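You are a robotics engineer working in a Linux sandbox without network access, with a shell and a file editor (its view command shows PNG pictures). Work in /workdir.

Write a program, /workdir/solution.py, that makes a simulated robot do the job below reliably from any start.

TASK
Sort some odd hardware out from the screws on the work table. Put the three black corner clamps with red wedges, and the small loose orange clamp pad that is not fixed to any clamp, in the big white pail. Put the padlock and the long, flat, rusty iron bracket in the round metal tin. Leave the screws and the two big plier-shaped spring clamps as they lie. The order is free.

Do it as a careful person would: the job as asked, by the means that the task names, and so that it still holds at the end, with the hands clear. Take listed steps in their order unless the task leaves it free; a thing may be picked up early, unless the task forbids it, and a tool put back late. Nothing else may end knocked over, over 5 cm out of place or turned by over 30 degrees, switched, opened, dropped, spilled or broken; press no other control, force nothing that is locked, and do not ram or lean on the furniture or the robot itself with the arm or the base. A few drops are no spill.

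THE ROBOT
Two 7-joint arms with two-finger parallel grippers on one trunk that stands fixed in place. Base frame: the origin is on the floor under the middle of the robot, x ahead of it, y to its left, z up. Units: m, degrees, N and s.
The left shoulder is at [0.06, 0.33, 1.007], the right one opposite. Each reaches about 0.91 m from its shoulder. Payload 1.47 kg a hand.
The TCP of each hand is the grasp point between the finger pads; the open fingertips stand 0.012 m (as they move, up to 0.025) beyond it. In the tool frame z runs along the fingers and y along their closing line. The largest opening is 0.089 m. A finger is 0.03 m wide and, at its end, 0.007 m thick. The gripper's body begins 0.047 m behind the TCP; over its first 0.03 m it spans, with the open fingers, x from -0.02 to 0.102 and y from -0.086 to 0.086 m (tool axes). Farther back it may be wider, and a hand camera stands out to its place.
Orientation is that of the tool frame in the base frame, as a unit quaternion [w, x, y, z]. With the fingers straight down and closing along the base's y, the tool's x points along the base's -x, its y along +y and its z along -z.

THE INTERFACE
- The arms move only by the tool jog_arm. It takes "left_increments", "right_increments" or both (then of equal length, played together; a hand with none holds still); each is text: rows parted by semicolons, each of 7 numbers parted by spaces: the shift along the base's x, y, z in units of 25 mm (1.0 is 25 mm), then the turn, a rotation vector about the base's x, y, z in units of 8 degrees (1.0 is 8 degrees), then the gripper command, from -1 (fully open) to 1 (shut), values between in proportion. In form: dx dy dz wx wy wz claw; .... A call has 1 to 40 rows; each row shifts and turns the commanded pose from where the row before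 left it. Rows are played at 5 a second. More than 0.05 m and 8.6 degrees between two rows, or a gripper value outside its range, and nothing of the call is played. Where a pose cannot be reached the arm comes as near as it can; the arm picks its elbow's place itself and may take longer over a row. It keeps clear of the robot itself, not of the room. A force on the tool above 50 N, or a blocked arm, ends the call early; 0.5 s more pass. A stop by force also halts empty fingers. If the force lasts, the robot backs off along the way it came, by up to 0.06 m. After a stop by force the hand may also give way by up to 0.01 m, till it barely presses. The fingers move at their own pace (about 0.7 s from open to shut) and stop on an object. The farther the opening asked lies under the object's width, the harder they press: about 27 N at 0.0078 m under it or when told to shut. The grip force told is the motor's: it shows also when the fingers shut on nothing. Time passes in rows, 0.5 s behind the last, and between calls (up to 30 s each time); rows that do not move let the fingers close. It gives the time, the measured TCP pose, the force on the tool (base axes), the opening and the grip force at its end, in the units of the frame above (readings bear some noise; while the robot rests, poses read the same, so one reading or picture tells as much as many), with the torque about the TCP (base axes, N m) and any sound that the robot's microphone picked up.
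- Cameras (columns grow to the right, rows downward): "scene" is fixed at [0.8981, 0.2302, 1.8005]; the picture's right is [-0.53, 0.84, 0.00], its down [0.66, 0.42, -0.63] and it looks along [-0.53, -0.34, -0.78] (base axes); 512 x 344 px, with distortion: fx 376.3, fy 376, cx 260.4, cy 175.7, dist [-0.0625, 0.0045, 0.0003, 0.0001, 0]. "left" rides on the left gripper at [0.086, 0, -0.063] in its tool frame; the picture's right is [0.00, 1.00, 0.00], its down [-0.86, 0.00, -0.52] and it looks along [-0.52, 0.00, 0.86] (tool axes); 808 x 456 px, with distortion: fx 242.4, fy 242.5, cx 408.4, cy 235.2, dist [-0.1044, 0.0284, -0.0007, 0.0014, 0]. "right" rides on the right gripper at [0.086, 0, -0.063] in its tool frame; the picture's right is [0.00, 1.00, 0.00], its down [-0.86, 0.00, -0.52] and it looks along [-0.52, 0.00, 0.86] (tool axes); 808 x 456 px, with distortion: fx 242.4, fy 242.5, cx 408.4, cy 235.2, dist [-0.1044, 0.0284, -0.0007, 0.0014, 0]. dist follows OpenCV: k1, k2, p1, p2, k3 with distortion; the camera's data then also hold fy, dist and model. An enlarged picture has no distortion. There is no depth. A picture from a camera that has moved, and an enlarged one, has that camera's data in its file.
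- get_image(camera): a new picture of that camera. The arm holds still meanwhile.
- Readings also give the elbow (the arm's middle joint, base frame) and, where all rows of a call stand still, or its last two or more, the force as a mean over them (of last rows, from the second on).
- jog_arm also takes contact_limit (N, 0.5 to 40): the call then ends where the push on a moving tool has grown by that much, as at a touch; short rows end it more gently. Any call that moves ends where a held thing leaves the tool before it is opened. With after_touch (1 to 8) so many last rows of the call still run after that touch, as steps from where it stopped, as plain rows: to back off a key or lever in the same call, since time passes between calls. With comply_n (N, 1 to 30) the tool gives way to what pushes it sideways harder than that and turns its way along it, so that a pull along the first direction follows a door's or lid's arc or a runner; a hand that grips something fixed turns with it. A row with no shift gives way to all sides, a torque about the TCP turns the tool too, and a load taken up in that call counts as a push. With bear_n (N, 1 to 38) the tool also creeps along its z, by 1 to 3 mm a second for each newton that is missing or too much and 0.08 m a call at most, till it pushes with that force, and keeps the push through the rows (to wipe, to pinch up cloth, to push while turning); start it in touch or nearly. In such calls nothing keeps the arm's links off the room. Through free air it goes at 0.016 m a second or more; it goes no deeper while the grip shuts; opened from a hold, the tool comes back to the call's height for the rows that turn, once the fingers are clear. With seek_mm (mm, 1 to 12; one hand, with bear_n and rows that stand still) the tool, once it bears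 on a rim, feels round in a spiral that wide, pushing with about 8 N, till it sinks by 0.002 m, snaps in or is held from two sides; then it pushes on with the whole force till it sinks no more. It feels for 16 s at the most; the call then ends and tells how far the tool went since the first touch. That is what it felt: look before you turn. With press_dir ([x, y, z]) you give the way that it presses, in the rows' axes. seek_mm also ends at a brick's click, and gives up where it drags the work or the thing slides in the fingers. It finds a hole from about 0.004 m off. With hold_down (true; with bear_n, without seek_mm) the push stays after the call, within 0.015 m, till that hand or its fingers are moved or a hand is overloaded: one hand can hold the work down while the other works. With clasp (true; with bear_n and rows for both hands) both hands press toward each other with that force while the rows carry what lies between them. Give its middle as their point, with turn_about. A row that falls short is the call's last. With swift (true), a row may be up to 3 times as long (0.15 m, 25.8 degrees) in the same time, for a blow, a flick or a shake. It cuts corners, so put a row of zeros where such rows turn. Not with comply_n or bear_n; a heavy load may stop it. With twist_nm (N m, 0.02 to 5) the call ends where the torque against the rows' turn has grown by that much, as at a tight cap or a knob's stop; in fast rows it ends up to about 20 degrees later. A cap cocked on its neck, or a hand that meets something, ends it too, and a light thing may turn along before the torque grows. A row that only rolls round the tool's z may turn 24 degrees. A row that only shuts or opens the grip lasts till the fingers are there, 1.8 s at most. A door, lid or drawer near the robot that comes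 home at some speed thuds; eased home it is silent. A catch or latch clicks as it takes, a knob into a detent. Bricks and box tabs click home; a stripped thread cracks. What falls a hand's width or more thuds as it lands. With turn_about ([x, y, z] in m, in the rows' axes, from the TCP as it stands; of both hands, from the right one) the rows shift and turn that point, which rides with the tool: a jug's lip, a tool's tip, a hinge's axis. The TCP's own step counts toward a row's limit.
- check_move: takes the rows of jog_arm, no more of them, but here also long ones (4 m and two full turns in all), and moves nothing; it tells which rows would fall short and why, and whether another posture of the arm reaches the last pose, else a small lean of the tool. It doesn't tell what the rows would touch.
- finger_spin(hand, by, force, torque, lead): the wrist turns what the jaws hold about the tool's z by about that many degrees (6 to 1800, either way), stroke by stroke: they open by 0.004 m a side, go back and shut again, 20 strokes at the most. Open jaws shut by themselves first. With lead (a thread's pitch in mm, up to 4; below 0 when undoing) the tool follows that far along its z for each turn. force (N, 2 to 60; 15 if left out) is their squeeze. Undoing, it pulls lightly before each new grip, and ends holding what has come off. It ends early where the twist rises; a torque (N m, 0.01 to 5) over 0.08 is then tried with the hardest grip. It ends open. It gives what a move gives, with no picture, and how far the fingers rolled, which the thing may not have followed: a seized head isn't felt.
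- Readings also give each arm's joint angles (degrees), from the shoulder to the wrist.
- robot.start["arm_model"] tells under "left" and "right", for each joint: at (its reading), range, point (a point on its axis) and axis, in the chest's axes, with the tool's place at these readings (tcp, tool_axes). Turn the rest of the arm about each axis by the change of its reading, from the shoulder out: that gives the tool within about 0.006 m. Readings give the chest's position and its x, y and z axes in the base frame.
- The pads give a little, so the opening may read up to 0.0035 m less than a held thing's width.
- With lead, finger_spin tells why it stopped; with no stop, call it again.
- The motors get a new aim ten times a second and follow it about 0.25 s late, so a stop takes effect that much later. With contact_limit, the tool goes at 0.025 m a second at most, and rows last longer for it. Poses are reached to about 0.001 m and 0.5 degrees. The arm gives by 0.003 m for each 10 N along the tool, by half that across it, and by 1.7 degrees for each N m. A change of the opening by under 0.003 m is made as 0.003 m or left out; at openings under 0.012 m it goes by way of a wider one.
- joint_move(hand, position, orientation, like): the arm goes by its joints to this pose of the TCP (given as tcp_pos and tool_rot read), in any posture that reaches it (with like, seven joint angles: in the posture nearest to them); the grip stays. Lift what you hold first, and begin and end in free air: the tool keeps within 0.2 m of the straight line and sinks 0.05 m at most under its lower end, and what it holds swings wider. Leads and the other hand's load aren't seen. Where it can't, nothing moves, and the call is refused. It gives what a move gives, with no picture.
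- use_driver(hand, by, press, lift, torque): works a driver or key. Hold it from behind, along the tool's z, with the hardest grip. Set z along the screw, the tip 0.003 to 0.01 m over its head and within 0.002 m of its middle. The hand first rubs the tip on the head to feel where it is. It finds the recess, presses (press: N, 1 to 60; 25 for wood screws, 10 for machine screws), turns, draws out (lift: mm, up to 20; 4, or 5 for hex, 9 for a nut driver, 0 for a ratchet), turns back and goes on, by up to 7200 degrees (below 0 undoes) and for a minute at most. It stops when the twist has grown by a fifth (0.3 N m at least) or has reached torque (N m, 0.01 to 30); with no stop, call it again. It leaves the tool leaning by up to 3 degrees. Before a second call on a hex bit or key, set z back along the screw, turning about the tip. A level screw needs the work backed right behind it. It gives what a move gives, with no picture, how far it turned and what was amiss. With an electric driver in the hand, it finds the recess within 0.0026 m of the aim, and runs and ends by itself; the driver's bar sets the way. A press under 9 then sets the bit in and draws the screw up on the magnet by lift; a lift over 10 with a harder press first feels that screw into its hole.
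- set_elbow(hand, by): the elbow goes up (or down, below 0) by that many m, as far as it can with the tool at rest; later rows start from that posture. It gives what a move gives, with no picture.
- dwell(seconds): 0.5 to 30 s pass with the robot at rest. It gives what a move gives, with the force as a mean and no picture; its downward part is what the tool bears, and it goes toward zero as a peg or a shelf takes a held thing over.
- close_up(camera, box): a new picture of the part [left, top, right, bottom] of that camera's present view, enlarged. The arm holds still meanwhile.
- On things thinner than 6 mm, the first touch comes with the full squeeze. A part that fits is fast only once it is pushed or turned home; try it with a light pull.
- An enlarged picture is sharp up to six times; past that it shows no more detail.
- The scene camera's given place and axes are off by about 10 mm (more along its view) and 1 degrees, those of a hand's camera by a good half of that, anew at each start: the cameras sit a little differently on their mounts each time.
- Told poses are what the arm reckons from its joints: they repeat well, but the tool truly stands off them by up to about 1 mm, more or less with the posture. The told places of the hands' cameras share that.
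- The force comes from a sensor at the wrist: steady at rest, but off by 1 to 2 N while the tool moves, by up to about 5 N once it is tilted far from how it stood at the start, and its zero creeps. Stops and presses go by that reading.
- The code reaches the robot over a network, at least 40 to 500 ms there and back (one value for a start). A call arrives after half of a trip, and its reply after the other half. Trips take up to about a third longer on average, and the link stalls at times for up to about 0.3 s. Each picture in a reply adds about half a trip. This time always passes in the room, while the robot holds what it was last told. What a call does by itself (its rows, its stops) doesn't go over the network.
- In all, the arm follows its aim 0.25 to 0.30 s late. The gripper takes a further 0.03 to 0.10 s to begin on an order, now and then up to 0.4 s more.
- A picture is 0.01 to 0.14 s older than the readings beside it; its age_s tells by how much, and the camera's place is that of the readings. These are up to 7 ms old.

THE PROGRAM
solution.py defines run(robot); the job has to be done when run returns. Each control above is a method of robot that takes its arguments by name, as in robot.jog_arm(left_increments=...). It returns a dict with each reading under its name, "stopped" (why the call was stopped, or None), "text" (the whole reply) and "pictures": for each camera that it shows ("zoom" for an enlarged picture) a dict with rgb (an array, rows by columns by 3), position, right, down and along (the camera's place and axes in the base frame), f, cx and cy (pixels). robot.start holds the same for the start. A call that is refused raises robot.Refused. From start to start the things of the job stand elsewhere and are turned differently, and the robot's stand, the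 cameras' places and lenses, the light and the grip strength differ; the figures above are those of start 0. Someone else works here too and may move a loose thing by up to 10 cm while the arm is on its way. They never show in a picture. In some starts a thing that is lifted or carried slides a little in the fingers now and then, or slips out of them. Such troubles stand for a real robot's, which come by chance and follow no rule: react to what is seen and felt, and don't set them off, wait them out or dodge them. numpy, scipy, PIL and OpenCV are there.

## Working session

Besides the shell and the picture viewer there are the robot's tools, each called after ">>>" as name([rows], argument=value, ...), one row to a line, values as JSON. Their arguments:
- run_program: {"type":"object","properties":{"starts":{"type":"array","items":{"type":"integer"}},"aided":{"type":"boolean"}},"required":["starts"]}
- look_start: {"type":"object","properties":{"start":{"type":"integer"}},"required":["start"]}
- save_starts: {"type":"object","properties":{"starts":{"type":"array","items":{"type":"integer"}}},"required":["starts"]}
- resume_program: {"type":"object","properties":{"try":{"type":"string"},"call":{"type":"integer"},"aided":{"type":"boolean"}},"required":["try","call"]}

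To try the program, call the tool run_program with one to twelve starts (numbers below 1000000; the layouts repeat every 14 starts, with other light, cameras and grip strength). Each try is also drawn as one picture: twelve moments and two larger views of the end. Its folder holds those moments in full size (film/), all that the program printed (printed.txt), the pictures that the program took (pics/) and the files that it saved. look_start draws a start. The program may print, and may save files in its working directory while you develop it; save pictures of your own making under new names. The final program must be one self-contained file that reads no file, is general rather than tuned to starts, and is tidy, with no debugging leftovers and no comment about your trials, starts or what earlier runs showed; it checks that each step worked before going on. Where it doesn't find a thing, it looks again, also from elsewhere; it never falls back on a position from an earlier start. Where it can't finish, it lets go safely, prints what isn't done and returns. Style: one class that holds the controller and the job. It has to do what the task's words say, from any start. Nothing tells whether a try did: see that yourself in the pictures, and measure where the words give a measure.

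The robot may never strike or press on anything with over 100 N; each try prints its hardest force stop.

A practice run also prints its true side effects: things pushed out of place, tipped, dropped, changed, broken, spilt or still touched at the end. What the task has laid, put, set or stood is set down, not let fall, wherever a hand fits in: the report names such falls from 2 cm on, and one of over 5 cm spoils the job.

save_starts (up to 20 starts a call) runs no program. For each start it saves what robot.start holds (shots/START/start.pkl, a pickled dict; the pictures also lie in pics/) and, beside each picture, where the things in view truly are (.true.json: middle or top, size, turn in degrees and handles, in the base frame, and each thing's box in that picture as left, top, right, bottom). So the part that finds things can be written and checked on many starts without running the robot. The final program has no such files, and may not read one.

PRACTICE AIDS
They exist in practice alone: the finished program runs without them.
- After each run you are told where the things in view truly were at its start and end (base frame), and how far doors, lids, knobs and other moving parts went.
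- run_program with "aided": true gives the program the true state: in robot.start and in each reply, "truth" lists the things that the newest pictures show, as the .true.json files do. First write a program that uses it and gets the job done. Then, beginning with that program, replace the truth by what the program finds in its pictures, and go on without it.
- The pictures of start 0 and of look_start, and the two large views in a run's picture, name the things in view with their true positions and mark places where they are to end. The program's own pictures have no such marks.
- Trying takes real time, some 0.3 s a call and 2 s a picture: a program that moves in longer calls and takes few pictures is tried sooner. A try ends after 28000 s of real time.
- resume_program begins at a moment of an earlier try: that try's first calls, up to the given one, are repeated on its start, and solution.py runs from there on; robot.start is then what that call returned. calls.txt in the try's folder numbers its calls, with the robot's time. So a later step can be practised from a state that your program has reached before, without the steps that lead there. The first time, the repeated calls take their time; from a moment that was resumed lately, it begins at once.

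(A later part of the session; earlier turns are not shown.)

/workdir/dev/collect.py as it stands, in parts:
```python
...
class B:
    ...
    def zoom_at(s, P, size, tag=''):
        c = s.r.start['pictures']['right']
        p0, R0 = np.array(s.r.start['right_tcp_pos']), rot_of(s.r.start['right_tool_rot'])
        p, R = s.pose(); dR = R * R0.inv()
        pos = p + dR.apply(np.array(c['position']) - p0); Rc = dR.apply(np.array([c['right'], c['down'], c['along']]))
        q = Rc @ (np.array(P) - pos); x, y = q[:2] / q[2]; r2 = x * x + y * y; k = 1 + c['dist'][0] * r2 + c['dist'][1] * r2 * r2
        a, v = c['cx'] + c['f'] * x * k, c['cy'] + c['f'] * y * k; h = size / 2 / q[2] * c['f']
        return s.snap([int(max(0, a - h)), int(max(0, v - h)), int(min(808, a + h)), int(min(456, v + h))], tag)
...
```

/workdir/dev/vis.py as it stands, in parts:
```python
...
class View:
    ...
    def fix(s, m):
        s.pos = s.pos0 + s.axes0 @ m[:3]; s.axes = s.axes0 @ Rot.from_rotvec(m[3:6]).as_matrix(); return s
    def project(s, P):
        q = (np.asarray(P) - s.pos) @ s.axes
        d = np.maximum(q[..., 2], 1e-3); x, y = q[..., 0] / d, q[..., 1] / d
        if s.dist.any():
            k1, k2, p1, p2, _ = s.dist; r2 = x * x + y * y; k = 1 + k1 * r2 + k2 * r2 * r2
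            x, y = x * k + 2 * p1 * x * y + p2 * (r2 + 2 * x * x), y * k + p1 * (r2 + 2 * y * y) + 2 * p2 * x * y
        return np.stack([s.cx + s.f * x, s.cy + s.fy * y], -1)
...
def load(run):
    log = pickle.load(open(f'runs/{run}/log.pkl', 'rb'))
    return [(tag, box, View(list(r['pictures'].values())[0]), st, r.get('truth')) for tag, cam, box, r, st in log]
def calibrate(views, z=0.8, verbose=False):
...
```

View /workdir/pics/sv.png

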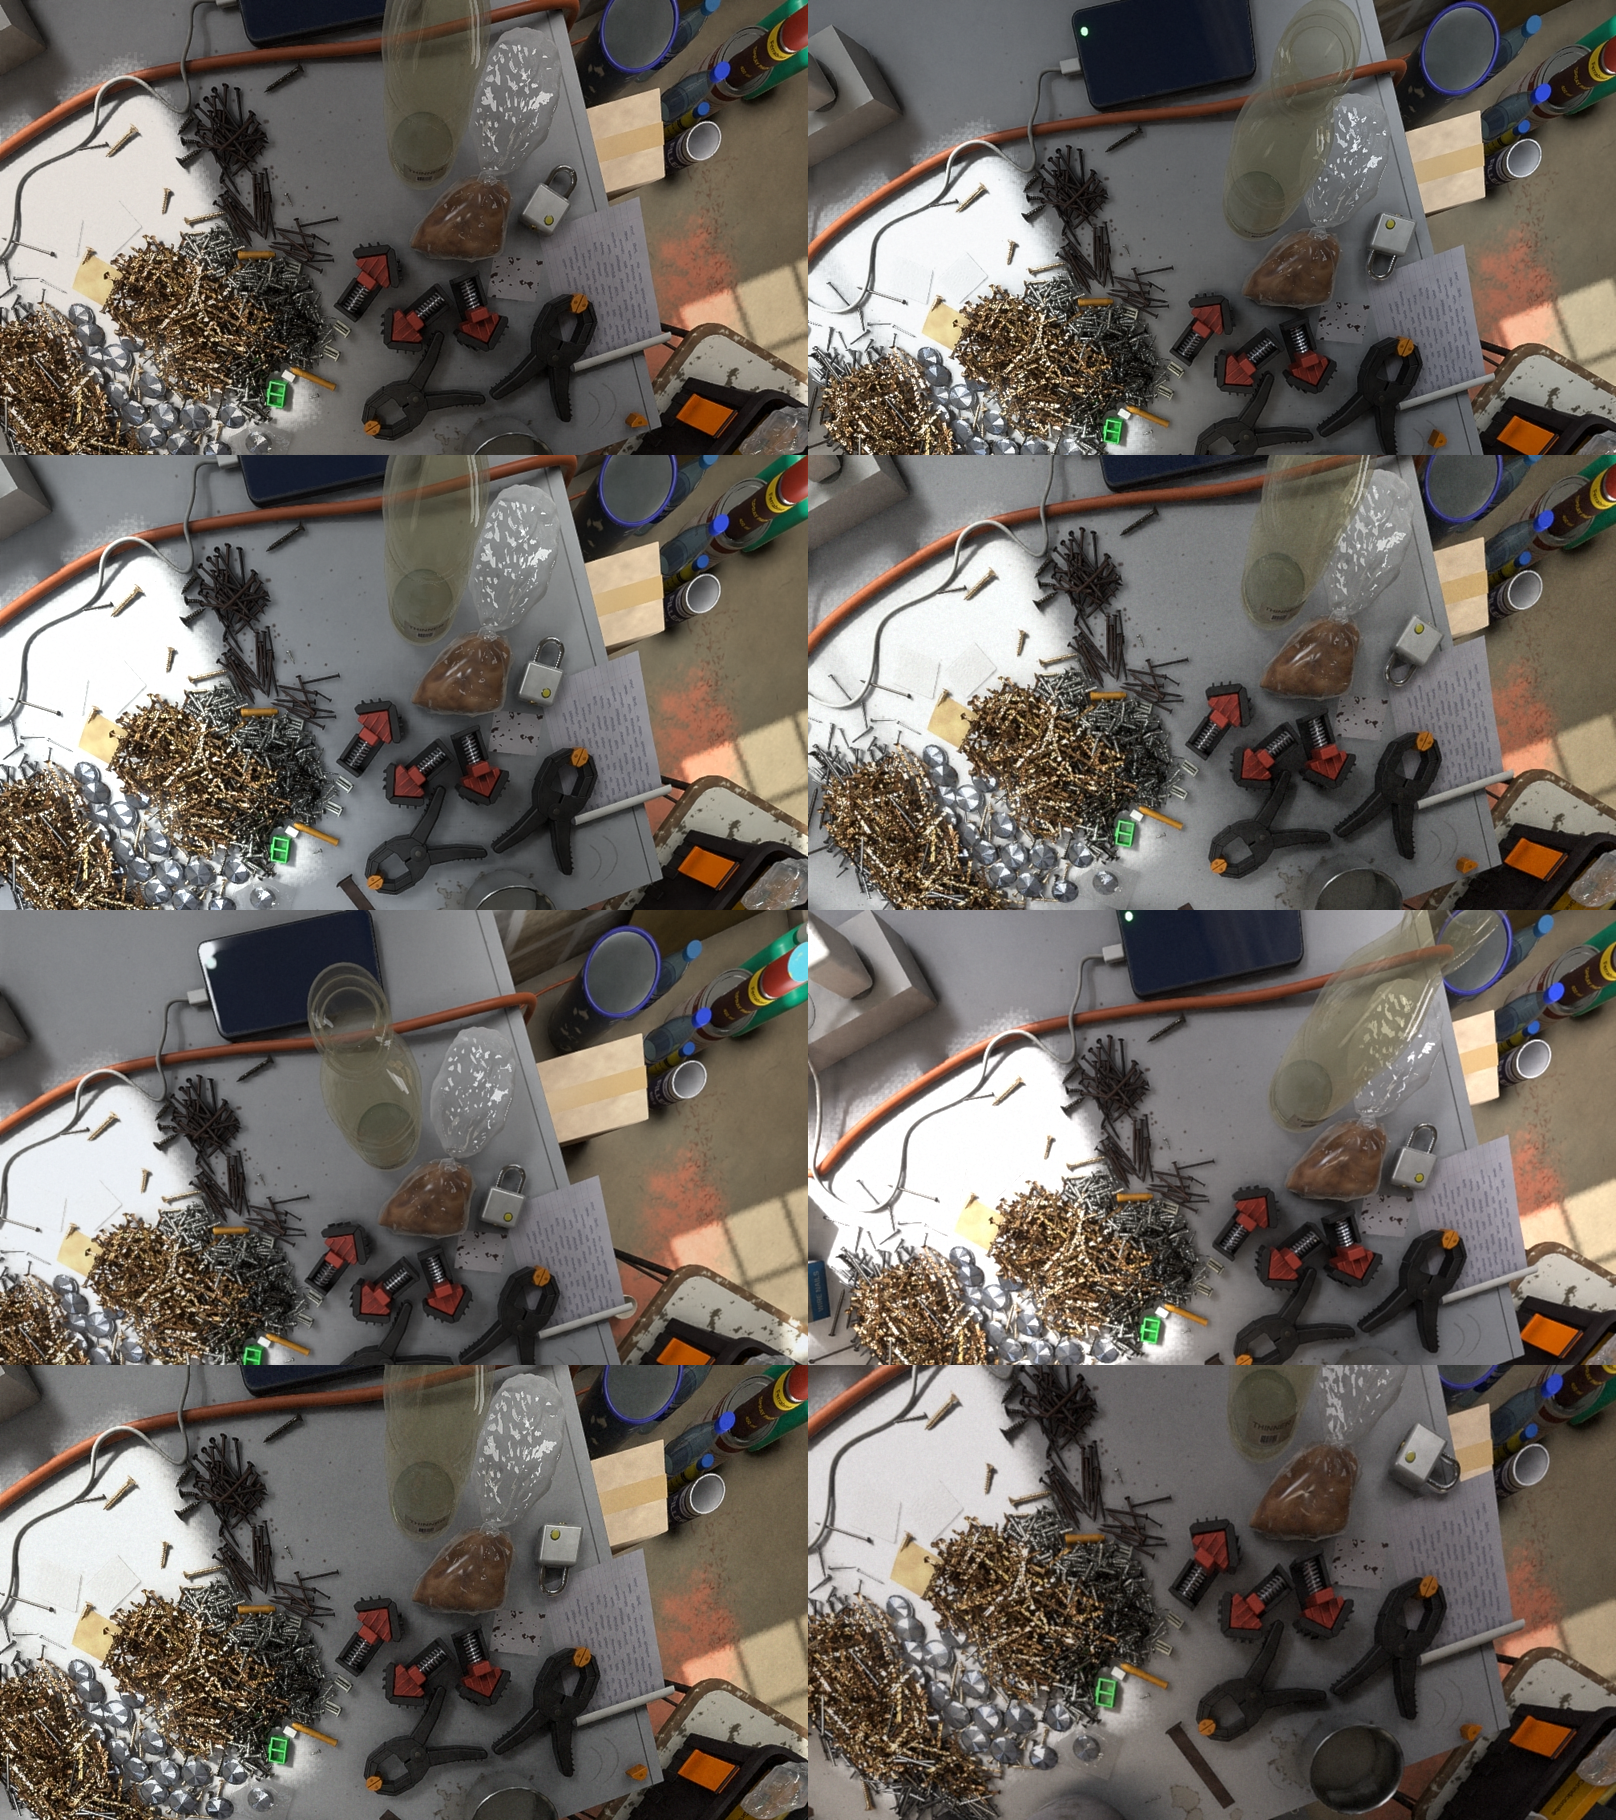

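```bash
cd /workdir && cat > dev/t6.py <<'E'
import sys; sys.path.insert(0,'dev')
from vis import *
import os
runs=['010_start1']+['011_start%d'%s for s in (2,3,4,5,8,9,10)]
if not os.path.exists('dev/m.pkl'):
    M={}
    for r in runs+['009_start0']:
        L=load(r); M[r]=calibrate([v for tag,box,v,st,tr in L if tag=='survey'])[0]
    pickle.dump(M,open('dev/m.pkl','wb'))
M=pickle.load(open('dev/m.pkl','rb'))
def crop(v,c,yaw,z,hx,hy,res):
    X,Y=np.meshgrid(np.arange(-hx,hx,res),-np.arange(-hy,hy,res)); a=np.radians(yaw)
    P=np.stack([c[0]+X*np.cos(a)-Y*np.sin(a),c[1]+X*np.sin(a)+Y*np.cos(a),z+0*X],-1)
    uv=v.project(P).astype('f4'); return cv2.remap(v.rgb,uv[...,0],uv[...,1],cv2.INTER_CUBIC)
if __name__=='__main__':
  out=[]
  for name,z,hx,hy in [('corner clamp',0.832,0.05,0.04),('padlock',0.816,0.05,0.04),('orange clamp pad',0.814,0.025,0.02),('rusty iron bracket',0.802,0.075,0.06)]:
    row=[]
    for r in runs:
        L=load(r); items=[e for e in L if e[0]==name]; v=items[2][2].fix(M[r])
        t=min([t for t in items[2][4] if t['name']==name],key=lambda t:np.linalg.norm(t['centre'][:2]-v.pos[:2]))
        row.append(crop(v,t['centre'],t['yaw'],z,hx,hy,hx/200)[:320,:400])
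    print(t)
    out+= [np.hstack(row[:4])]
  cv2.imwrite('pics/a.png',np.vstack(out)[...,::-1])
E
python3 dev/t6.py
```

```text
{'name': 'corner clamp', 'centre': [0.694, -0.188, 0.817], 'size': [0.076, 0.052, 0.034], 'yaw': 108.0, 'tilt': 0, 'foot_top_z': [0.8, 0.834]}
{'name': 'padlock', 'centre': [0.74, -0.373, 0.808], 'size': [0.038, 0.062, 0.017], 'yaw': 131.0, 'tilt': 0, 'foot_top_z': [0.8, 0.817]}
{'name': 'orange clamp pad', 'centre': [0.491, -0.355, 0.807], 'size': [0.018, 0.012, 0.014], 'yaw': -53.0, 'tilt': 0, 'foot_top_z': [0.8, 0.814]}
{'name': 'rusty iron bracket', 'centre': [0.563, -0.079, 0.806], 'size': [0.111, 0.02, 0.012], 'yaw': -168.0, 'tilt': 0, 'foot_top_z': [0.8, 0.812]}
```

View /workdir/pics/a.png

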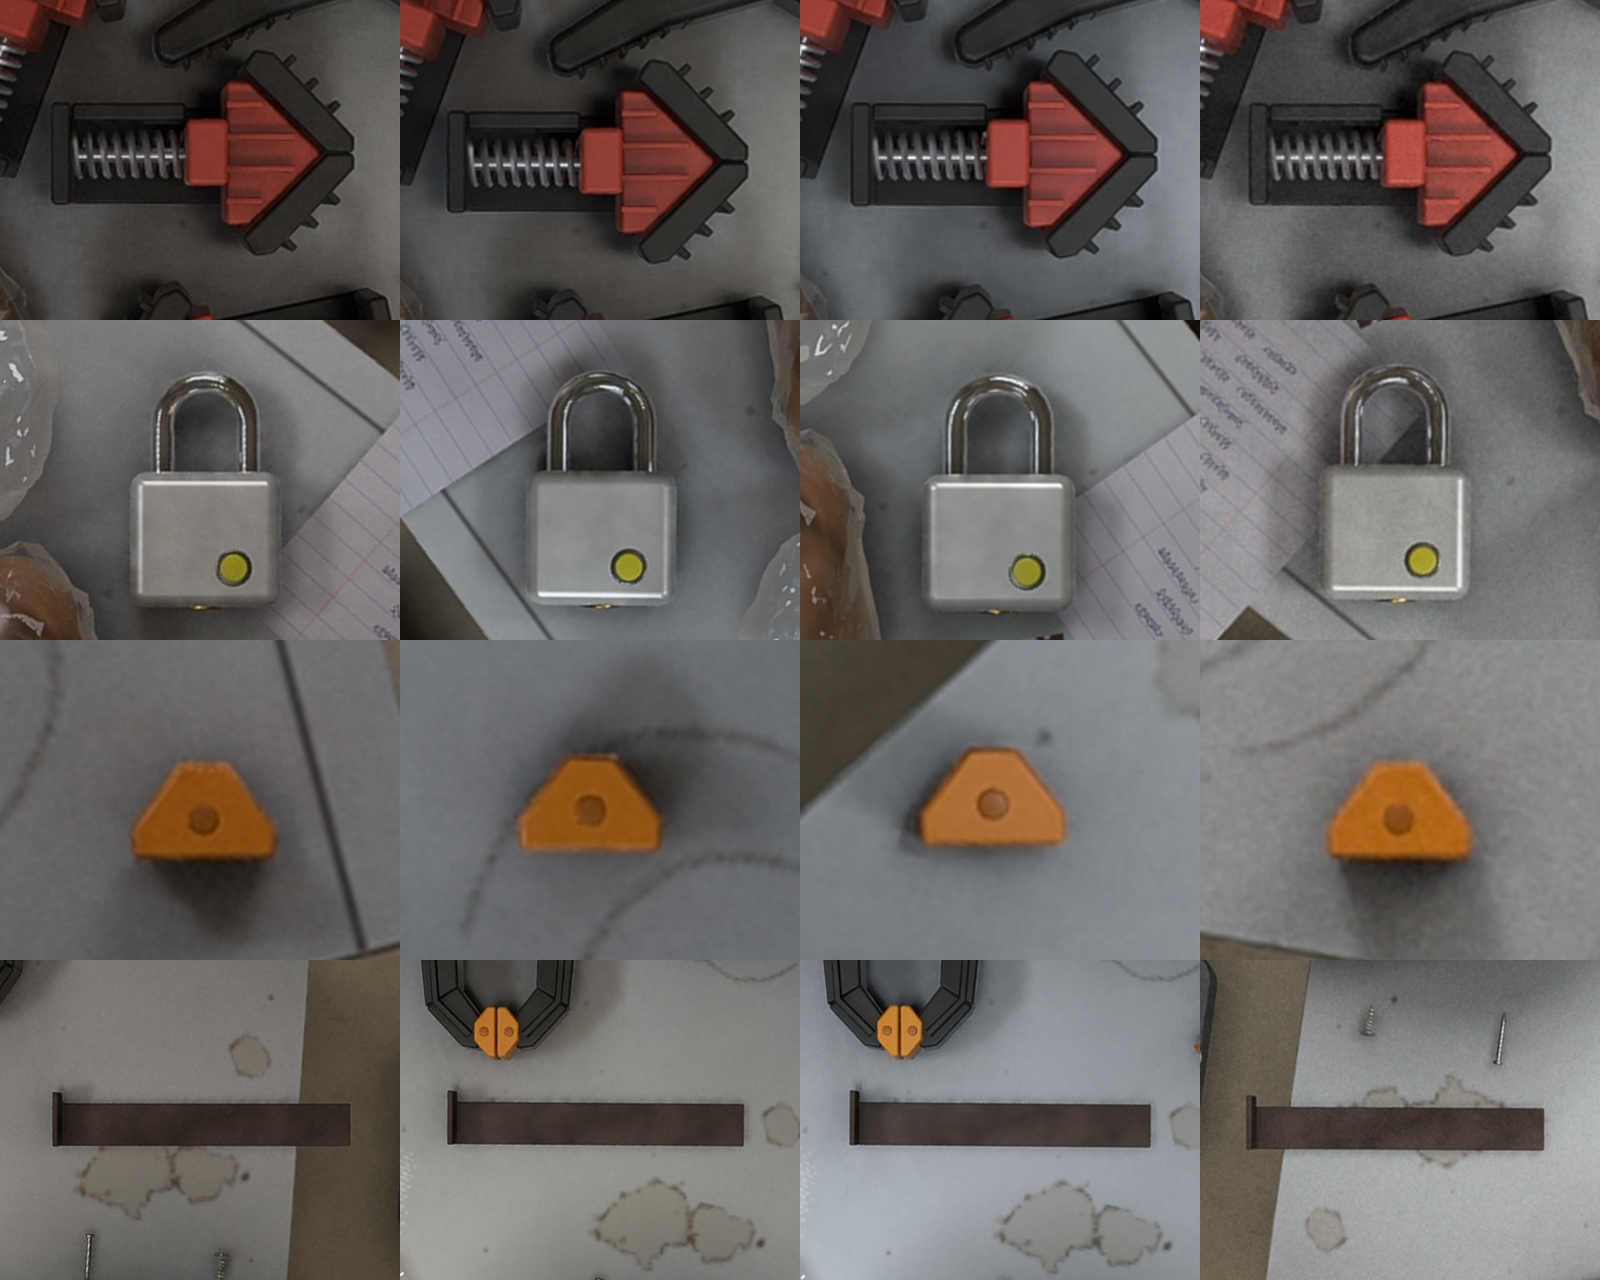

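```bash
cd /workdir && cat > dev/t7.py <<'E'
import sys; sys.path.insert(0,'dev')
from t6 import *
from collections import defaultdict
S=defaultdict(list)
pts={'corner clamp':[('red',(1,0,34)),('red2',(12,8,28)),('black',(24,13,34))],'padlock':[('yellow',(8.5,-22,17)),('steel',(-6,-12,17))],'orange clamp pad':[('orange',(4,-3,14))],'rusty iron bracket':[('rust',(0,-2,2)),('rust',(-30,-2,2)),('rust',(30,-2,2))],
 'sorting tin':[],'white pail':[]}
for r in runs:
    L=load(r); shift=None
    T={}
    for e in L:
        for t in e[4]: T[t['name'],tuple(np.round(t['centre'],2))]=t
    tin=np.array([t for t in T.values() if t['name']=='sorting tin'][0]['centre'])-[0.467,-0.17,0.829]
    for tag,box,v,st,tr in L:
        v.fix(M[r]); im=v.rgb.astype('f4'); hsv=cv2.cvtColor(im,cv2.COLOR_RGB2HSV)
        g=np.median(im[(hsv[...,1]<0.15)&(hsv[...,2]>60)&(hsv[...,2]<235)],0)
        S['grey'].append([g[0]/g[1],g[2]/g[1],g[1]])
        im=cv2.blur(im,(3,3))/g; hsv=cv2.cvtColor(im.astype('f4'),cv2.COLOR_RGB2HSV)
        def add(n,P):
            x,y=np.round(v.project(P)).astype(int)
            if 3<x<804 and 3<y<450 and v.rgb[y,x].any(): h=hsv[y,x].copy(); h[0]=(h[0]+180)%360-180; S[n].append(h)
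        for t in tr:
            a=np.radians(t['yaw'])
            for n,p in pts.get(t['name'],[]):
                add(n,np.array([t['centre'][0]+(p[0]*np.cos(a)-p[1]*np.sin(a))/1e3,t['centre'][1]+(p[0]*np.sin(a)+p[1]*np.cos(a))/1e3,0.8+p[2]/1e3]))
        for n,P in [('plug',(0.627,-0.013,0.807)),('bottle',(0.778,-0.2,0.86)),('bottle2',(0.778,-0.2,0.95)),('bag',(0.708,-0.217,0.83)),('floor',(0.36,-0.3,0.8)),('table',(0.48,-0.27,0.8)),('table2',(0.56,0.03,0.8)),('table3',(0.76,-0.12,0.8))]: add(n,np.array(P)+tin)
np.set_printoptions(precision=2,suppress=True,linewidth=200)
for n,l in S.items(): print(n,len(l),*np.percentile(l,[3,20,50,80,97],axis=0).T)
E
python3 dev/t7.py
```

```text
Traceback (most recent call last):
  File "/workdir/dev/t7.py", line 22, in <module>
    a=np.radians(t['yaw'])
                 ~^^^^^^^
KeyError: 'yaw'
```

```bash
cd /workdir && sed -i "s/a=np.radians(t\['yaw'\])/a=np.radians(t.get('yaw',0))/" dev/t7.py && python3 dev/t7.py
```

```text
grey 144 [0.97 0.99 1.   1.03 1.05] [0.97 0.99 1.   1.02 1.03] [ 99.   110.   121.   130.   139.71]
yellow 83 [53.9  54.83 55.73 56.55 59.19] [0.21 0.32 0.53 0.68 0.75] [0.89 1.09 1.2  1.33 1.57]
steel 83 [-162.71   46.22   61.72   89.99  160.51] [0.01 0.02 0.03 0.04 0.06] [1.12 1.19 1.34 1.8  1.99]
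red 261 [4.79 5.56 6.08 6.64 7.36] [0.56 0.6  0.63 0.66 0.71] [0.82 1.14 1.23 1.3  1.39]
red2 268 [3.64 4.72 5.6  6.47 7.58] [0.5  0.57 0.61 0.65 0.71] [0.63 0.74 0.9  1.04 1.18]
black 267 [-140.6    -5.41   25.36   42.73  104.83] [0.01 0.02 0.04 0.07 0.11] [0.29 0.35 0.39 0.43 0.49]
orange 62 [26.16 27.83 29.52 30.66 31.33] [0.63 0.76 0.84 0.89 0.93] [1.07 1.19 1.31 1.46 1.67]
rust 211 [15.98 18.95 21.12 23.77 26.25] [0.22 0.24 0.27 0.3  0.34] [0.36 0.45 0.51 0.57 0.64]
plug 61 [34.05 35.09 36.01 37.01 37.87] [0.59 0.7  0.73 0.78 0.83] [1.19 1.34 1.44 1.56 1.65]
bag 87 [20.35 21.88 23.51 25.4  29.36] [0.14 0.25 0.34 0.39 0.41] [0.61 0.71 0.82 0.97 1.15]
floor 36 [14.83 16.22 22.36 36.73 39.15] [0.22 0.27 0.35 0.52 0.54] [0.44 0.69 0.81 1.04 1.16]
table 58 [-170.23 -153.91 -136.64  -52.05  174.97] [0.01 0.01 0.02 0.04 0.05] [0.78 0.92 0.99 1.07 1.23]
table2 65 [-163.01 -148.16   39.52   71.62  168.61] [0.   0.01 0.02 0.04 0.06] [1.16 1.25 1.33 1.43 1.57]
table3 59 [-174.49 -156.93 -137.97  109.67  168.92] [0.   0.01 0.02 0.03 0.04] [0.97 1.   1.06 1.15 1.21]
bottle 32 [48.11 52.06 55.24 61.21 66.07] [0.17 0.2  0.22 0.23 0.25] [0.65 0.72 0.77 0.97 1.01]
bottle2 22 [40.87 45.4  49.44 51.57 60.83] [0.14 0.19 0.23 0.25 0.29] [0.45 0.5  0.84 1.   1.12]
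```

```bash
cd /workdir && cat > dev/p1.py <<'E'
"""Sort odd hardware from a work table into a pail and a tin, with the right arm and its hand camera."""
from types import SimpleNamespace

import cv2
import numpy as np
from scipy import ndimage
from scipy.optimize import least_squares
from scipy.spatial import ConvexHull, cKDTree
from scipy.spatial.transform import Rotation

MM = 0.001
UP = np.array([0.0, 0.0, 1.0])

# Hue (degrees), saturation and brightness (1 is the grey of the table), each from and to.
COLOURS = {
    'red': (-4, 11, 0.45, 1.0, 0.45, 3.0),
    'orange': (23, 32.5, 0.58, 1.0, 0.75, 3.0),
    'yellow': (49, 65, 0.28, 1.0, 0.7, 3.0),
    'rust': (10, 30, 0.17, 0.40, 0.25, 0.72),
    'black': (-180, 180, 0.0, 0.16, 0.0, 0.55),
    'glass': (47, 72, 0.15, 0.30, 0.5, 1.3),
}


def heading(angle):
    """The level unit vector at this angle (degrees) from the base's x."""
    return np.array([np.cos(np.radians(angle)), np.sin(np.radians(angle)), 0.0])


def about_z(angle):
    return Rotation.from_euler('z', angle, degrees=True)


# ---------------------------------------------------------------- what the things look like (mm)

def prism(outline, low, high, colour=None):
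    return np.array([(x, y, z) for x, y in outline for z in (low, high)], float) * MM, colour


def block(x0, x1, y0, y1, low, high, colour=None):
    return prism([(x0, y0), (x1, y0), (x1, y1), (x0, y1)], low, high, colour)


def disc(x, y, radius, low, high, colour=None):
    return prism([(x, y) + radius * heading(a)[:2] for a in range(0, 360, 15)], low, high, colour)


def arc(y, inner, outer, span, low, high):
    return [prism([(0, y) + r * heading(b)[:2] for r in (inner, outer) for b in (a, a + 10.5)], low, high)
            for a in range(0, span, 10)]


def mirrored(outline):
    return [(x, -y) for x, y in outline]


CLAMP_LEG = [(38.5, 0), (38.5, 3.5), (17.5, 26), (15, 26), (11.5, 21), (30.5, 0)]
PAD_FACE = [(-9, -6), (9, -6), (9, -2.5), (3, 6), (-3, 6), (-9, -2.5)]
JAW_PAD = [(-10, 0), (10, 0), (9, 3), (3, 8.5), (-3, 8.5), (-9, 3)]
JAW = [(-3, 8), (5, 7), (22, 24), (14, 29)]

# solids: convex pieces.  rests: the directions that can point up, the usual one first.
# grips: a point that the fingertips have to reach down to, the closing line, the width there.
CLAMP = SimpleNamespace(
    name='corner clamp', sure=0.40,
    solids=[prism(CLAMP_LEG, 0, 34, 'black'), prism(mirrored(CLAMP_LEG), 0, 34, 'black'),
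            prism([(30.5, 0), (12, 18), (6, 18), (6, -18), (12, -18)], 6, 28, 'red'),
            block(-3.5, 6, -8.5, 8.5, 6, 34, 'red'), block(-38, 31, -12.5, 12.5, 0, 5, 'black'),
            block(-38, -33.5, -12.5, 12.5, 0, 30, 'black'), block(-33.5, -5, 7, 12.5, 0, 26, 'black'),
            block(-33.5, -3.5, -6, 6, 12, 20)],
    rests=[(0, 0, 1), (0, 0, -1), (0.25, 1, 0), (0.25, -1, 0), (-1, 1, 0), (-1, -1, 0), (1, 0, 0)],
    grips=[((15, 0, 20), (0, 1, 0), 52), ((-18, 0, 10), (0, 1, 0), 25), ((0, 0, 16), (1, 0, 0), 76.5),
           ((14, 0, 17), (0, 0, 1), 34)])
PAD = SimpleNamespace(
    name='orange clamp pad', sure=0.45,
    solids=[prism(PAD_FACE, 0, 14, 'orange')],
    rests=[(0, 0, 1), (0, 1, 0), (0, -1, 0), (-0.82, -0.58, 0)],
    grips=[((0, 0, 4), (0, 1, 0), 12), ((0, -2, 4), (1, 0, 0), 18), ((0, 0, 7), (0, 0, 1), 14)])
FIXED_PADS = SimpleNamespace(
    name='pads of a spring clamp', sure=0.3,
    solids=[prism(JAW_PAD, 0, 21, 'orange'), prism(mirrored(JAW_PAD), 0, 21, 'orange'),
            prism(JAW, 0, 18, 'black'), prism(mirrored(JAW), 0, 18, 'black')],
    rests=[(0, 0, 1)], grips=[])
PADLOCK = SimpleNamespace(
    name='padlock', sure=0.40,
    solids=[block(-18.5, 18.5, -29, 3.5, 0, 15), disc(8.5, -20, 4, 10, 16.5, 'yellow'),
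            block(-13, -8.3, 3.5, 16, 6, 9), block(8.3, 13, 3.5, 16, 6, 9), *arc(16, 8.3, 13, 180, 6, 9)],
    rests=[(0, 0, 1), (0, 0, -1), (1, 0, 0), (0, 1, 0)],
    grips=[((0, -9, 6), (1, 0, 0), 38), ((0, -9, 8), (0, 0, 1), 17), ((0, 0, 5), (0, 1, 0), 60)])
BRACKET = SimpleNamespace(
    name='iron bracket', sure=0.45,
    solids=[block(-55.5, 55.5, -10, 6, 0, 2, 'rust'), block(-55.5, -52.5, -10, 10, 0, 12, 'rust')],
    rests=[(0, 0, 1), (-0.09, 0, -1), (0, 1, 0), (-0.037, -1, 0)],
    grips=[((-54, 0, 5), (1, 0, 0), 3), ((-50, 0, 4), (0, 1, 0), 20), ((-35, -2, 1), (0, 0, 1), 2)])
PAIL = SimpleNamespace(name='white pail', sure=0.25, solids=arc(0, 70.5, 75, 360, 0, 200), rests=[(0, 0, 1)],
                       radius=0.075, inner=0.070, height=0.200)
TIN = SimpleNamespace(name='metal tin', sure=0.25, solids=arc(0, 43.5, 45.5, 360, 0, 57), rests=[(0, 0, 1)],
                      radius=0.0455, inner=0.0425, height=0.057)
BOTTLE = SimpleNamespace(name='glass bottle', sure=0.15, solids=[disc(0, 0, 30, 0, 40, 'glass')], rests=[(0, 0, 1)],
                         radius=0.033, inner=0.0, height=0.255)


def draw_shape(part, up):
    """The part from straight above as it rests with `up` upward: its surface, and marks to match in pictures.

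    A mark is x, y, z, the feature that is looked up there and its weight; the weights give 1 for a perfect match.
    """
    up = np.array(up) / np.linalg.norm(up)
    axis = np.cross(up, UP) if abs(up[2]) < 1 else heading(0)
    tip = Rotation.from_rotvec(axis / np.linalg.norm(axis) * np.arccos(up[2]))
    corners = tip.apply(np.vstack([solid for solid, _ in part.solids]))
    low, high = corners.min(0), corners.max(0)
    shift = -np.append((low + high)[:2] / 2, low[2])
    cell = 0.5 * MM
    x, y = np.meshgrid(*(np.arange(-h, h, cell) + cell / 4 for h in (high - low)[:2] / 2 + 8 * MM), indexing='ij')
    height, paint = np.zeros(x.shape), np.zeros(x.shape, int)
    paints = ['table', None, *COLOURS]
    for solid, colour in part.solids:
        top, bottom = np.full(x.shape, np.inf), np.full(x.shape, -np.inf)
        for a, b, c, d in ConvexHull(tip.apply(solid) + shift).equations:
            level = -(a * x + b * y + d) / (c if abs(c) > 1e-6 else 1e-9)
            top, bottom = (np.minimum(top, level), bottom) if c > -1e-6 else (top, np.maximum(bottom, level))
        shown = (top >= bottom) & (top > height)
        height[shown], paint[shown] = top[shown], paints.index(colour)
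    crest = ndimage.maximum_filter(height, 3)
    edge = (crest - ndimage.minimum_filter(height, 3) > 4 * MM) | (
        ndimage.maximum_filter(paint, 3) != ndimage.minimum_filter(paint, 3))
    layers = [height / (10 * MM)] + [1.0 * (paint == p) for p in np.unique(paint)]
    slopes = [ndimage.gaussian_filter(a, 1.5, (1, 0)) + 1j * ndimage.gaussian_filter(a, 1.5, (0, 1)) for a in layers]
    across = np.exp(1j * np.angle(sum(slope ** 2 for slope in slopes)))
    chance = np.random.default_rng(0)

    def marks_of(where, count, levels, feature, weights):
        cells = chance.permutation(np.flatnonzero(where))[:count]
        weights = np.broadcast_to(weights, x.shape)
        return [(x.flat[k], y.flat[k], round(levels.flat[k] / (2 * MM)) * 2 * MM, feature, weights.flat[k] / len(cells))
                for k in cells]

    areas = {colour: paint == paints.index(colour) for colour in COLOURS}
    areas = {colour: area for colour, area in areas.items() if ndimage.binary_erosion(area, iterations=2).any()}
    marks = marks_of(edge, 200, crest, 'edge', across.conj() * (0.6 if areas else 1.0))
    for colour, area in areas.items():
        gap, nearest = ndimage.distance_transform_edt(~area, cell, return_indices=True)
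        marks += marks_of(ndimage.binary_erosion(area, iterations=2), 30, height, colour, 0.4 / len(areas))
        marks += marks_of((gap > 3 * MM) & (gap < 7 * MM), 30, np.maximum(height, height[tuple(nearest)]), colour,
                          -0.4 / len(areas))
    surface = np.stack([x, y, height], -1)[::3, ::3].reshape(-1, 3)
    return SimpleNamespace(part=part, tip=tip, shift=shift, marks=marks, surface=surface[surface[:, 2] > 0],
                           radius=np.hypot(x, y).max())


# ---------------------------------------------------------------- pictures

def make_view(picture):
    """An enlarged (distortion-free) picture with its camera, as told by the robot."""
    axes = Rotation.from_matrix(np.array([picture[key] for key in ('right', 'down', 'along')]).T).as_matrix()
    lens = np.array([[picture['f'], 0, picture['cx']], [0, picture.get('fy', picture['f']), picture['cy']], [0, 0, 1]])
    return SimpleNamespace(rgb=picture['rgb'], lens=lens, told=(np.array(picture['position']), axes), features={})


def correct(view, mount):
    """Apply the error of the camera's mount (shift and rotation vector in its own axes)."""
    place, axes = view.told
    view.place, view.axes = place + axes @ mount[:3], axes @ Rotation.from_rotvec(mount[3:]).as_matrix()
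    return view


def homography(view, corner, step):
    """From (column, row) of a level grid, rows along x and columns along y from `corner`, to the picture."""
    return view.lens @ view.axes.T @ np.array([[0, step, 0], [step, 0, 0], corner - view.place]).T


def flatten(view, image, corner, step, size):
    return cv2.warpPerspective(image, homography(view, corner, step), (size[1], size[0]),
                               flags=cv2.INTER_LINEAR | cv2.WARP_INVERSE_MAP)


def features(view):
    """Per pixel: how much it has of each colour, and its edge (twice the angle across it, in the base frame)."""
    if view.features:
        return view.features
    rgb = cv2.GaussianBlur(view.rgb.astype('f4'), (0, 0), 0.7)
    hsv = cv2.cvtColor(rgb, cv2.COLOR_RGB2HSV)
    greyish = (hsv[..., 1] < 0.15) & (hsv[..., 2] > 60) & (hsv[..., 2] < 235)
    rgb /= np.median(rgb[greyish][::7], 0) if greyish.any() else 120
    hsv = cv2.split(cv2.cvtColor(rgb, cv2.COLOR_RGB2HSV))
    hsv[0][hsv[0] > 180] -= 360
    for colour, limits in COLOURS.items():
        miss = [np.maximum(low - value, value - high) / soft
                for value, low, high, soft in zip(hsv, limits[::2], limits[1::2], (4, 0.08, 0.15))]
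        view.features[colour] = np.clip(1 - np.max(miss, 0), 0, 1)
    view.log = np.log(rgb + 0.25)
    slope = (cv2.Sobel(view.log, -1, 1, 0) + 1j * cv2.Sobel(view.log, -1, 0, 1)) / 8
    tensor = (slope ** 2).sum(-1)
    strength, angle = np.abs(tensor), np.angle(tensor) / 2
    rows, columns = np.indices(angle.shape, 'f4')
    to_base = (view.axes @ np.linalg.inv(view.lens)).astype('f4')
    ray = [a * columns + b * rows + c for a, b, c in to_base]
    along = [b * np.cos(angle) - a * np.sin(angle) for a, b, _ in to_base]
    level = (along[0] + 1j * along[1]) * ray[2] - (ray[0] + 1j * ray[1]) * along[2]
    view.sharp = strength / (strength + 0.004)
    edge = -view.sharp * level ** 2 / (np.abs(level) ** 2 + 1e-20)
    view.features['edge'] = np.dstack([edge.real, edge.imag]).astype('f4')
    view.features['seen'] = view.rgb.any(-1).astype('f4')
    return view.features


def match(views, shape, centre, reach, step, yaws):
    """How well the shape fits all views, for each yaw and each place within `reach` of `centre` (at its height)."""
    count, border = 2 * np.ceil(np.broadcast_to(reach, 2) / step).astype(int) + 1, int(shape.radius / step) + 1
    corner = centre - np.append(count // 2 + border, 0) * step
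    layers = {}

    def layer(level, feature):
        if (level, feature) not in layers:
            total = sum(flatten(v, features(v)[feature], corner + level * UP, step, count + 2 * border) for v in views)
            if feature != 'seen':
                total = cv2.GaussianBlur(total, (0, 0), 0.7)
                total = total.view('c8')[..., 0] if feature == 'edge' else total
                total = total / np.maximum(layer(level, 'seen'), min(2, len(views)))
            layers[level, feature] = total
        return layers[level, feature]

    scores = np.zeros((len(yaws), *count), 'f4')
    spots = np.array([mark[:3] for mark in shape.marks])
    for score, yaw in zip(scores, yaws):
        cells = np.rint(about_z(yaw).apply(spots)[:, :2] / step).astype(int) + border
        turn = np.exp(-2j * np.radians(yaw))
        for (i, j), (_, _, level, feature, weight) in zip(cells.tolist(), shape.marks):
            window = layer(level, feature)[i:i + count[0], j:j + count[1]]
            score += (window * complex(weight * turn)).real if feature == 'edge' else window * float(weight)
    return scores, centre - np.append(count // 2, 0) * step


def best_fits(views, shape, centre, reach, step, yaws, count=1):
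    """The best distinct fits of a shape, each with its score, place and yaw."""
    scores, corner = match(views, shape, centre, reach, step, yaws)
    best, fits = scores.max(0), []
    apart = int(min(0.03, shape.radius) / step)
    for _ in range(count):
        i, j = np.unravel_index(best.argmax(), best.shape)
        fits.append(SimpleNamespace(shape=shape, score=float(best[i, j]), place=corner + np.array([i, j, 0]) * step,
                                    yaw=float(yaws[scores[:, i, j].argmax()])))
        best[max(0, i - apart):i + apart + 1, max(0, j - apart):j + apart + 1] = -1
    return fits
E
cat > dev/h.py <<'E'
import sys,pickle,time; sys.path.insert(0,'/workdir/dev')
import numpy as np, cv2
RUNS=['010_start1']+['011_start%d'%s for s in (2,3,4,5,8,9,10)]
np.set_printoptions(precision=3,suppress=True,linewidth=200)
def load(S,r,mount=None):
    log=pickle.load(open(f'/workdir/runs/{r}/log.pkl','rb')); out=[]; T={}
    m=pickle.load(open('/workdir/dev/m.pkl','rb'))[r] if mount is None else mount
    for tag,cam,box,rep,st in log:
        v=S.correct(S.make_view(list(rep['pictures'].values())[0]),m); v.tag=tag; v.truth=rep['truth']; out.append(v)
        if tag=='survey':
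            for t in v.truth: T[t['name'],tuple(np.round(t['centre'],2))]=t
    return out,list(T.values())
TRUE={'corner clamp':'corner clamp','orange clamp pad':'orange clamp pad','padlock':'padlock','iron bracket':'rusty iron bracket','white pail':'white pail','metal tin':'sorting tin','glass bottle':'glass bottle','pads of a spring clamp':'spring clamp'}
def err(f,T):
    l=[t for t in T if t['name']==TRUE[f.shape.part.name]]
    if not l: return '%.2f@(%.3f,%.3f)'%(f.score,*f.place[:2])
    t=min(l,key=lambda t:np.linalg.norm((t['centre']-f.place)[:2])); d=(f.place-t['centre'])[:2]*1000
    if np.linalg.norm(d)>12: return '[%.2f@%.2f,%.2f]'%(f.score,*f.place[:2])
    return '%.2f(%.1f,%.1f,%d)'%(f.score,*d,(f.yaw-t.get('yaw',0)+180)%360-180)
E
cat > dev/t8.py <<'E'
from h import *
import p1 as S
t=time.time(); shapes={p.name:S.draw_shape(p,p.rests[0]) for p in (S.CLAMP,S.PAD,S.FIXED_PADS,S.PADLOCK,S.BRACKET,S.PAIL,S.TIN,S.BOTTLE)}; print(time.time()-t)
res={n:[] for n in shapes}
for r in RUNS:
    V,T=load(S,r); V=[v for v in V if v.tag=='survey']
    t=time.time(); [S.features(v) for v in V]; t1=time.time()-t
    for n,s in shapes.items():
        t=time.time()
        F=S.best_fits(V,s,np.array([0.58,-0.08,0.8]),(0.26,0.36),0.002,[0] if hasattr(s.part,'radius') else np.arange(0,360,6 if n=='iron bracket' else 10),{'corner clamp':4,'orange clamp pad':4}.get(n,3))
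        res[n].append(' '.join(err(f,T) for f in F)+' %.1fs'%(time.time()-t))
print(t1)
for n,l in res.items(): print(n); print('\n'.join(l))
E
python3 dev/t8.py
```

```text
0.27564501762390137
0.24558615684509277
corner clamp
0.54(-2.0,1.0,0) 0.44(-0.0,0.0,2) 0.43(-1.0,1.0,2) [0.15@0.76,-0.07] 0.8s
0.54(-0.0,1.0,0) 0.47(2.0,0.0,2) 0.45(1.0,1.0,2) [0.17@0.61,-0.17] 0.8s
0.55(-2.0,-1.0,0) 0.47(-0.0,0.0,2) 0.44(-1.0,-1.0,2) [0.16@0.66,-0.17] 0.8s
0.55(-2.0,-1.0,0) 0.45(-0.0,0.0,2) 0.41(-1.0,1.0,2) [0.15@0.66,-0.22] 0.7s
0.56(-2.0,1.0,0) 0.47(0.0,2.0,2) 0.45(-1.0,1.0,2) [0.16@0.61,-0.12] 0.7s
0.54(-0.0,1.0,0) 0.45(1.0,1.0,2) 0.43(0.0,0.0,2) [0.15@0.61,-0.22] 0.7s
0.54(0.0,-1.0,0) 0.43(2.0,-2.0,2) 0.42(1.0,-1.0,2) [0.15@0.76,-0.07] 0.8s
0.52(0.0,-1.0,0) 0.42(0.0,0.0,2) 0.41(1.0,-1.0,2) [0.15@0.83,0.28] 0.8s
orange clamp pad
0.71(-0.0,1.0,5) [0.54@0.56,-0.05] [0.52@0.60,-0.29] [0.25@0.36,-0.41] 0.6s
0.70(2.0,1.0,-3) [0.57@0.50,-0.05] [0.55@0.55,-0.29] [0.24@0.64,-0.29] 0.6s
0.70(-1.0,-1.0,2) [0.54@0.56,-0.05] [0.51@0.60,-0.29] [0.25@0.63,0.03] 0.6s
0.67(1.0,1.0,0) [0.54@0.56,-0.10] [0.54@0.60,-0.34] [0.25@0.63,-0.02] 0.6s
0.66(-0.0,1.0,-5) [0.58@0.55,-0.24] [0.58@0.51,-0.00] [0.29@0.36,-0.43] 0.5s
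0.66(1.0,-0.0,-6) [0.56@0.51,-0.10] [0.54@0.54,-0.35] [0.25@0.58,-0.02] 0.5s
0.69(1.0,0.0,-11) [0.56@0.60,-0.29] [0.56@0.55,-0.05] [0.24@0.64,0.03] 0.6s
0.67(1.0,1.0,3) [0.56@0.61,-0.10] [0.51@0.65,-0.35] [0.26@0.68,-0.02] 0.6s
pads of a spring clamp
[0.47@0.59,-0.29] [0.44@0.56,-0.06] [0.22@0.45,-0.31] 0.7s
[0.47@0.54,-0.29] [0.45@0.51,-0.06] [0.21@0.66,-0.13] 0.7s
[0.47@0.59,-0.29] [0.47@0.56,-0.06] [0.21@0.57,-0.14] 0.7s
[0.47@0.56,-0.11] [0.47@0.59,-0.34] [0.23@0.44,-0.35] 0.7s
[0.46@0.51,-0.01] [0.44@0.54,-0.24] [0.23@0.66,-0.03] 0.6s
[0.47@0.54,-0.34] [0.45@0.51,-0.11] [0.25@0.77,0.26] 0.7s
[0.47@0.59,-0.29] [0.45@0.56,-0.06] [0.21@0.46,-0.32] 0.7s
[0.47@0.64,-0.34] [0.43@0.61,-0.11] [0.21@0.76,-0.19] 0.7s
padlock
0.50(0.0,3.0,2) [0.31@0.68,-0.26] [0.31@0.66,-0.30] 0.6s
0.49(1.0,0.0,-4) [0.29@0.68,-0.32] [0.17@0.68,-0.29] 0.6s
0.53(-0.0,-0.0,-2) [0.34@0.65,-0.29] [0.28@0.65,-0.26] 0.6s
0.47(-2.0,-2.0,1) [0.31@0.71,-0.35] [0.27@0.69,-0.39] 0.6s
0.53(-0.0,2.0,-2) [0.36@0.60,-0.24] [0.33@0.60,-0.21] 0.6s
0.53(-0.0,2.0,-2) [0.33@0.60,-0.34] [0.30@0.60,-0.31] 0.6s
0.50(-0.0,-2.0,-4) [0.32@0.73,-0.31] [0.27@0.72,-0.28] 0.6s
0.52(2.0,-1.0,-1) [0.32@0.77,-0.35] [0.31@0.74,-0.34] 0.6s
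iron bracket
0.67(-0.0,-0.0,2) [0.44@0.43,-0.01] [0.42@0.49,-0.01] 1.0s
0.72(1.0,-1.0,0) [0.46@0.43,-0.04] [0.44@0.50,-0.02] 1.0s
0.73(-1.0,1.0,0) [0.50@0.48,-0.03] [0.44@0.54,-0.02] 1.0s
0.70(-0.0,-1.0,-2) [0.44@0.50,-0.04] [0.42@0.43,-0.06] 1.0s
0.72(-2.0,0.0,1) [0.45@0.51,0.04] [0.44@0.45,0.04] 1.0s
0.79(1.0,1.0,0) [0.52@0.43,-0.08] [0.46@0.50,-0.07] 1.0s
0.68(1.0,-2.0,-2) [0.42@0.49,-0.05] [0.38@0.43,-0.08] 1.0s
0.77(1.0,-1.0,0) [0.51@0.53,-0.08] [0.44@0.60,-0.07] 1.0s
white pail
0.38(0.0,-2.0,90) [0.11@0.69,0.07] [0.11@0.72,0.08] 0.0s
0.36(2.0,-4.0,90) [0.11@0.65,0.08] [0.11@0.69,0.09] 0.0s
0.35(0.0,2.0,90) [0.11@0.66,-0.06] [0.11@0.68,0.09] 0.0s
0.43(0.0,-4.0,90) [0.12@0.69,0.05] [0.10@0.65,-0.10] 0.0s
0.33(-0.0,-2.0,90) [0.12@0.69,0.12] [0.11@0.64,0.11] 0.0s
0.35(2.0,-2.0,90) [0.11@0.68,-0.16] [0.11@0.65,0.05] 0.0s
0.38(2.0,-4.0,90) [0.12@0.72,0.08] [0.11@0.68,0.08] 0.0s
0.46(-2.0,-2.0,90) [0.11@0.73,-0.04] [0.10@0.83,0.07] 0.0s
metal tin
0.58(-1.0,0.0,90) [0.16@0.38,-0.42] [0.15@0.48,-0.29] 0.0s
0.59(1.0,0.0,90) [0.17@0.36,-0.43] [0.16@0.81,-0.29] 0.0s
0.59(-3.0,0.0,90) [0.16@0.38,-0.43] [0.15@0.66,-0.12] 0.0s
0.57(-1.0,0.0,90) [0.21@0.78,0.27] [0.20@0.82,0.28] 0.0s
0.57(-1.0,2.0,90) [0.18@0.78,0.16] [0.17@0.36,-0.40] 0.0s
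0.55(1.0,0.0,90) [0.20@0.83,0.24] [0.19@0.47,0.23] 0.0s
0.57(1.0,-2.0,90) [0.15@0.67,-0.12] [0.15@0.48,-0.29] 0.0s
0.57(-1.0,0.0,90) [0.22@0.83,0.27] [0.18@0.53,0.08] 0.0s
glass bottle
[0.31@0.46,-0.18] 0.28(4.0,-2.0,90) [0.15@0.75,-0.20] 0.0s
[0.29@0.41,-0.18] 0.28(4.0,-7.0,90) [0.15@0.81,-0.28] 0.0s
0.29(6.0,-4.0,90) [0.20@0.47,-0.18] [0.17@0.75,-0.20] 0.0s
0.30(6.0,-5.0,90) [0.21@0.47,-0.23] [0.19@0.75,-0.25] 0.0s
0.31(4.0,-3.0,90) [0.18@0.42,-0.13] [0.15@0.81,0.25] 0.0s
0.29(6.0,-1.0,90) [0.21@0.40,-0.22] [0.21@0.82,0.25] 0.0s
0.29(6.0,-7.0,90) [0.19@0.48,-0.18] [0.15@0.75,-0.20] 0.0s
0.34(6.0,-7.0,90) [0.21@0.51,-0.23] [0.17@0.80,-0.25] 0.0s
```

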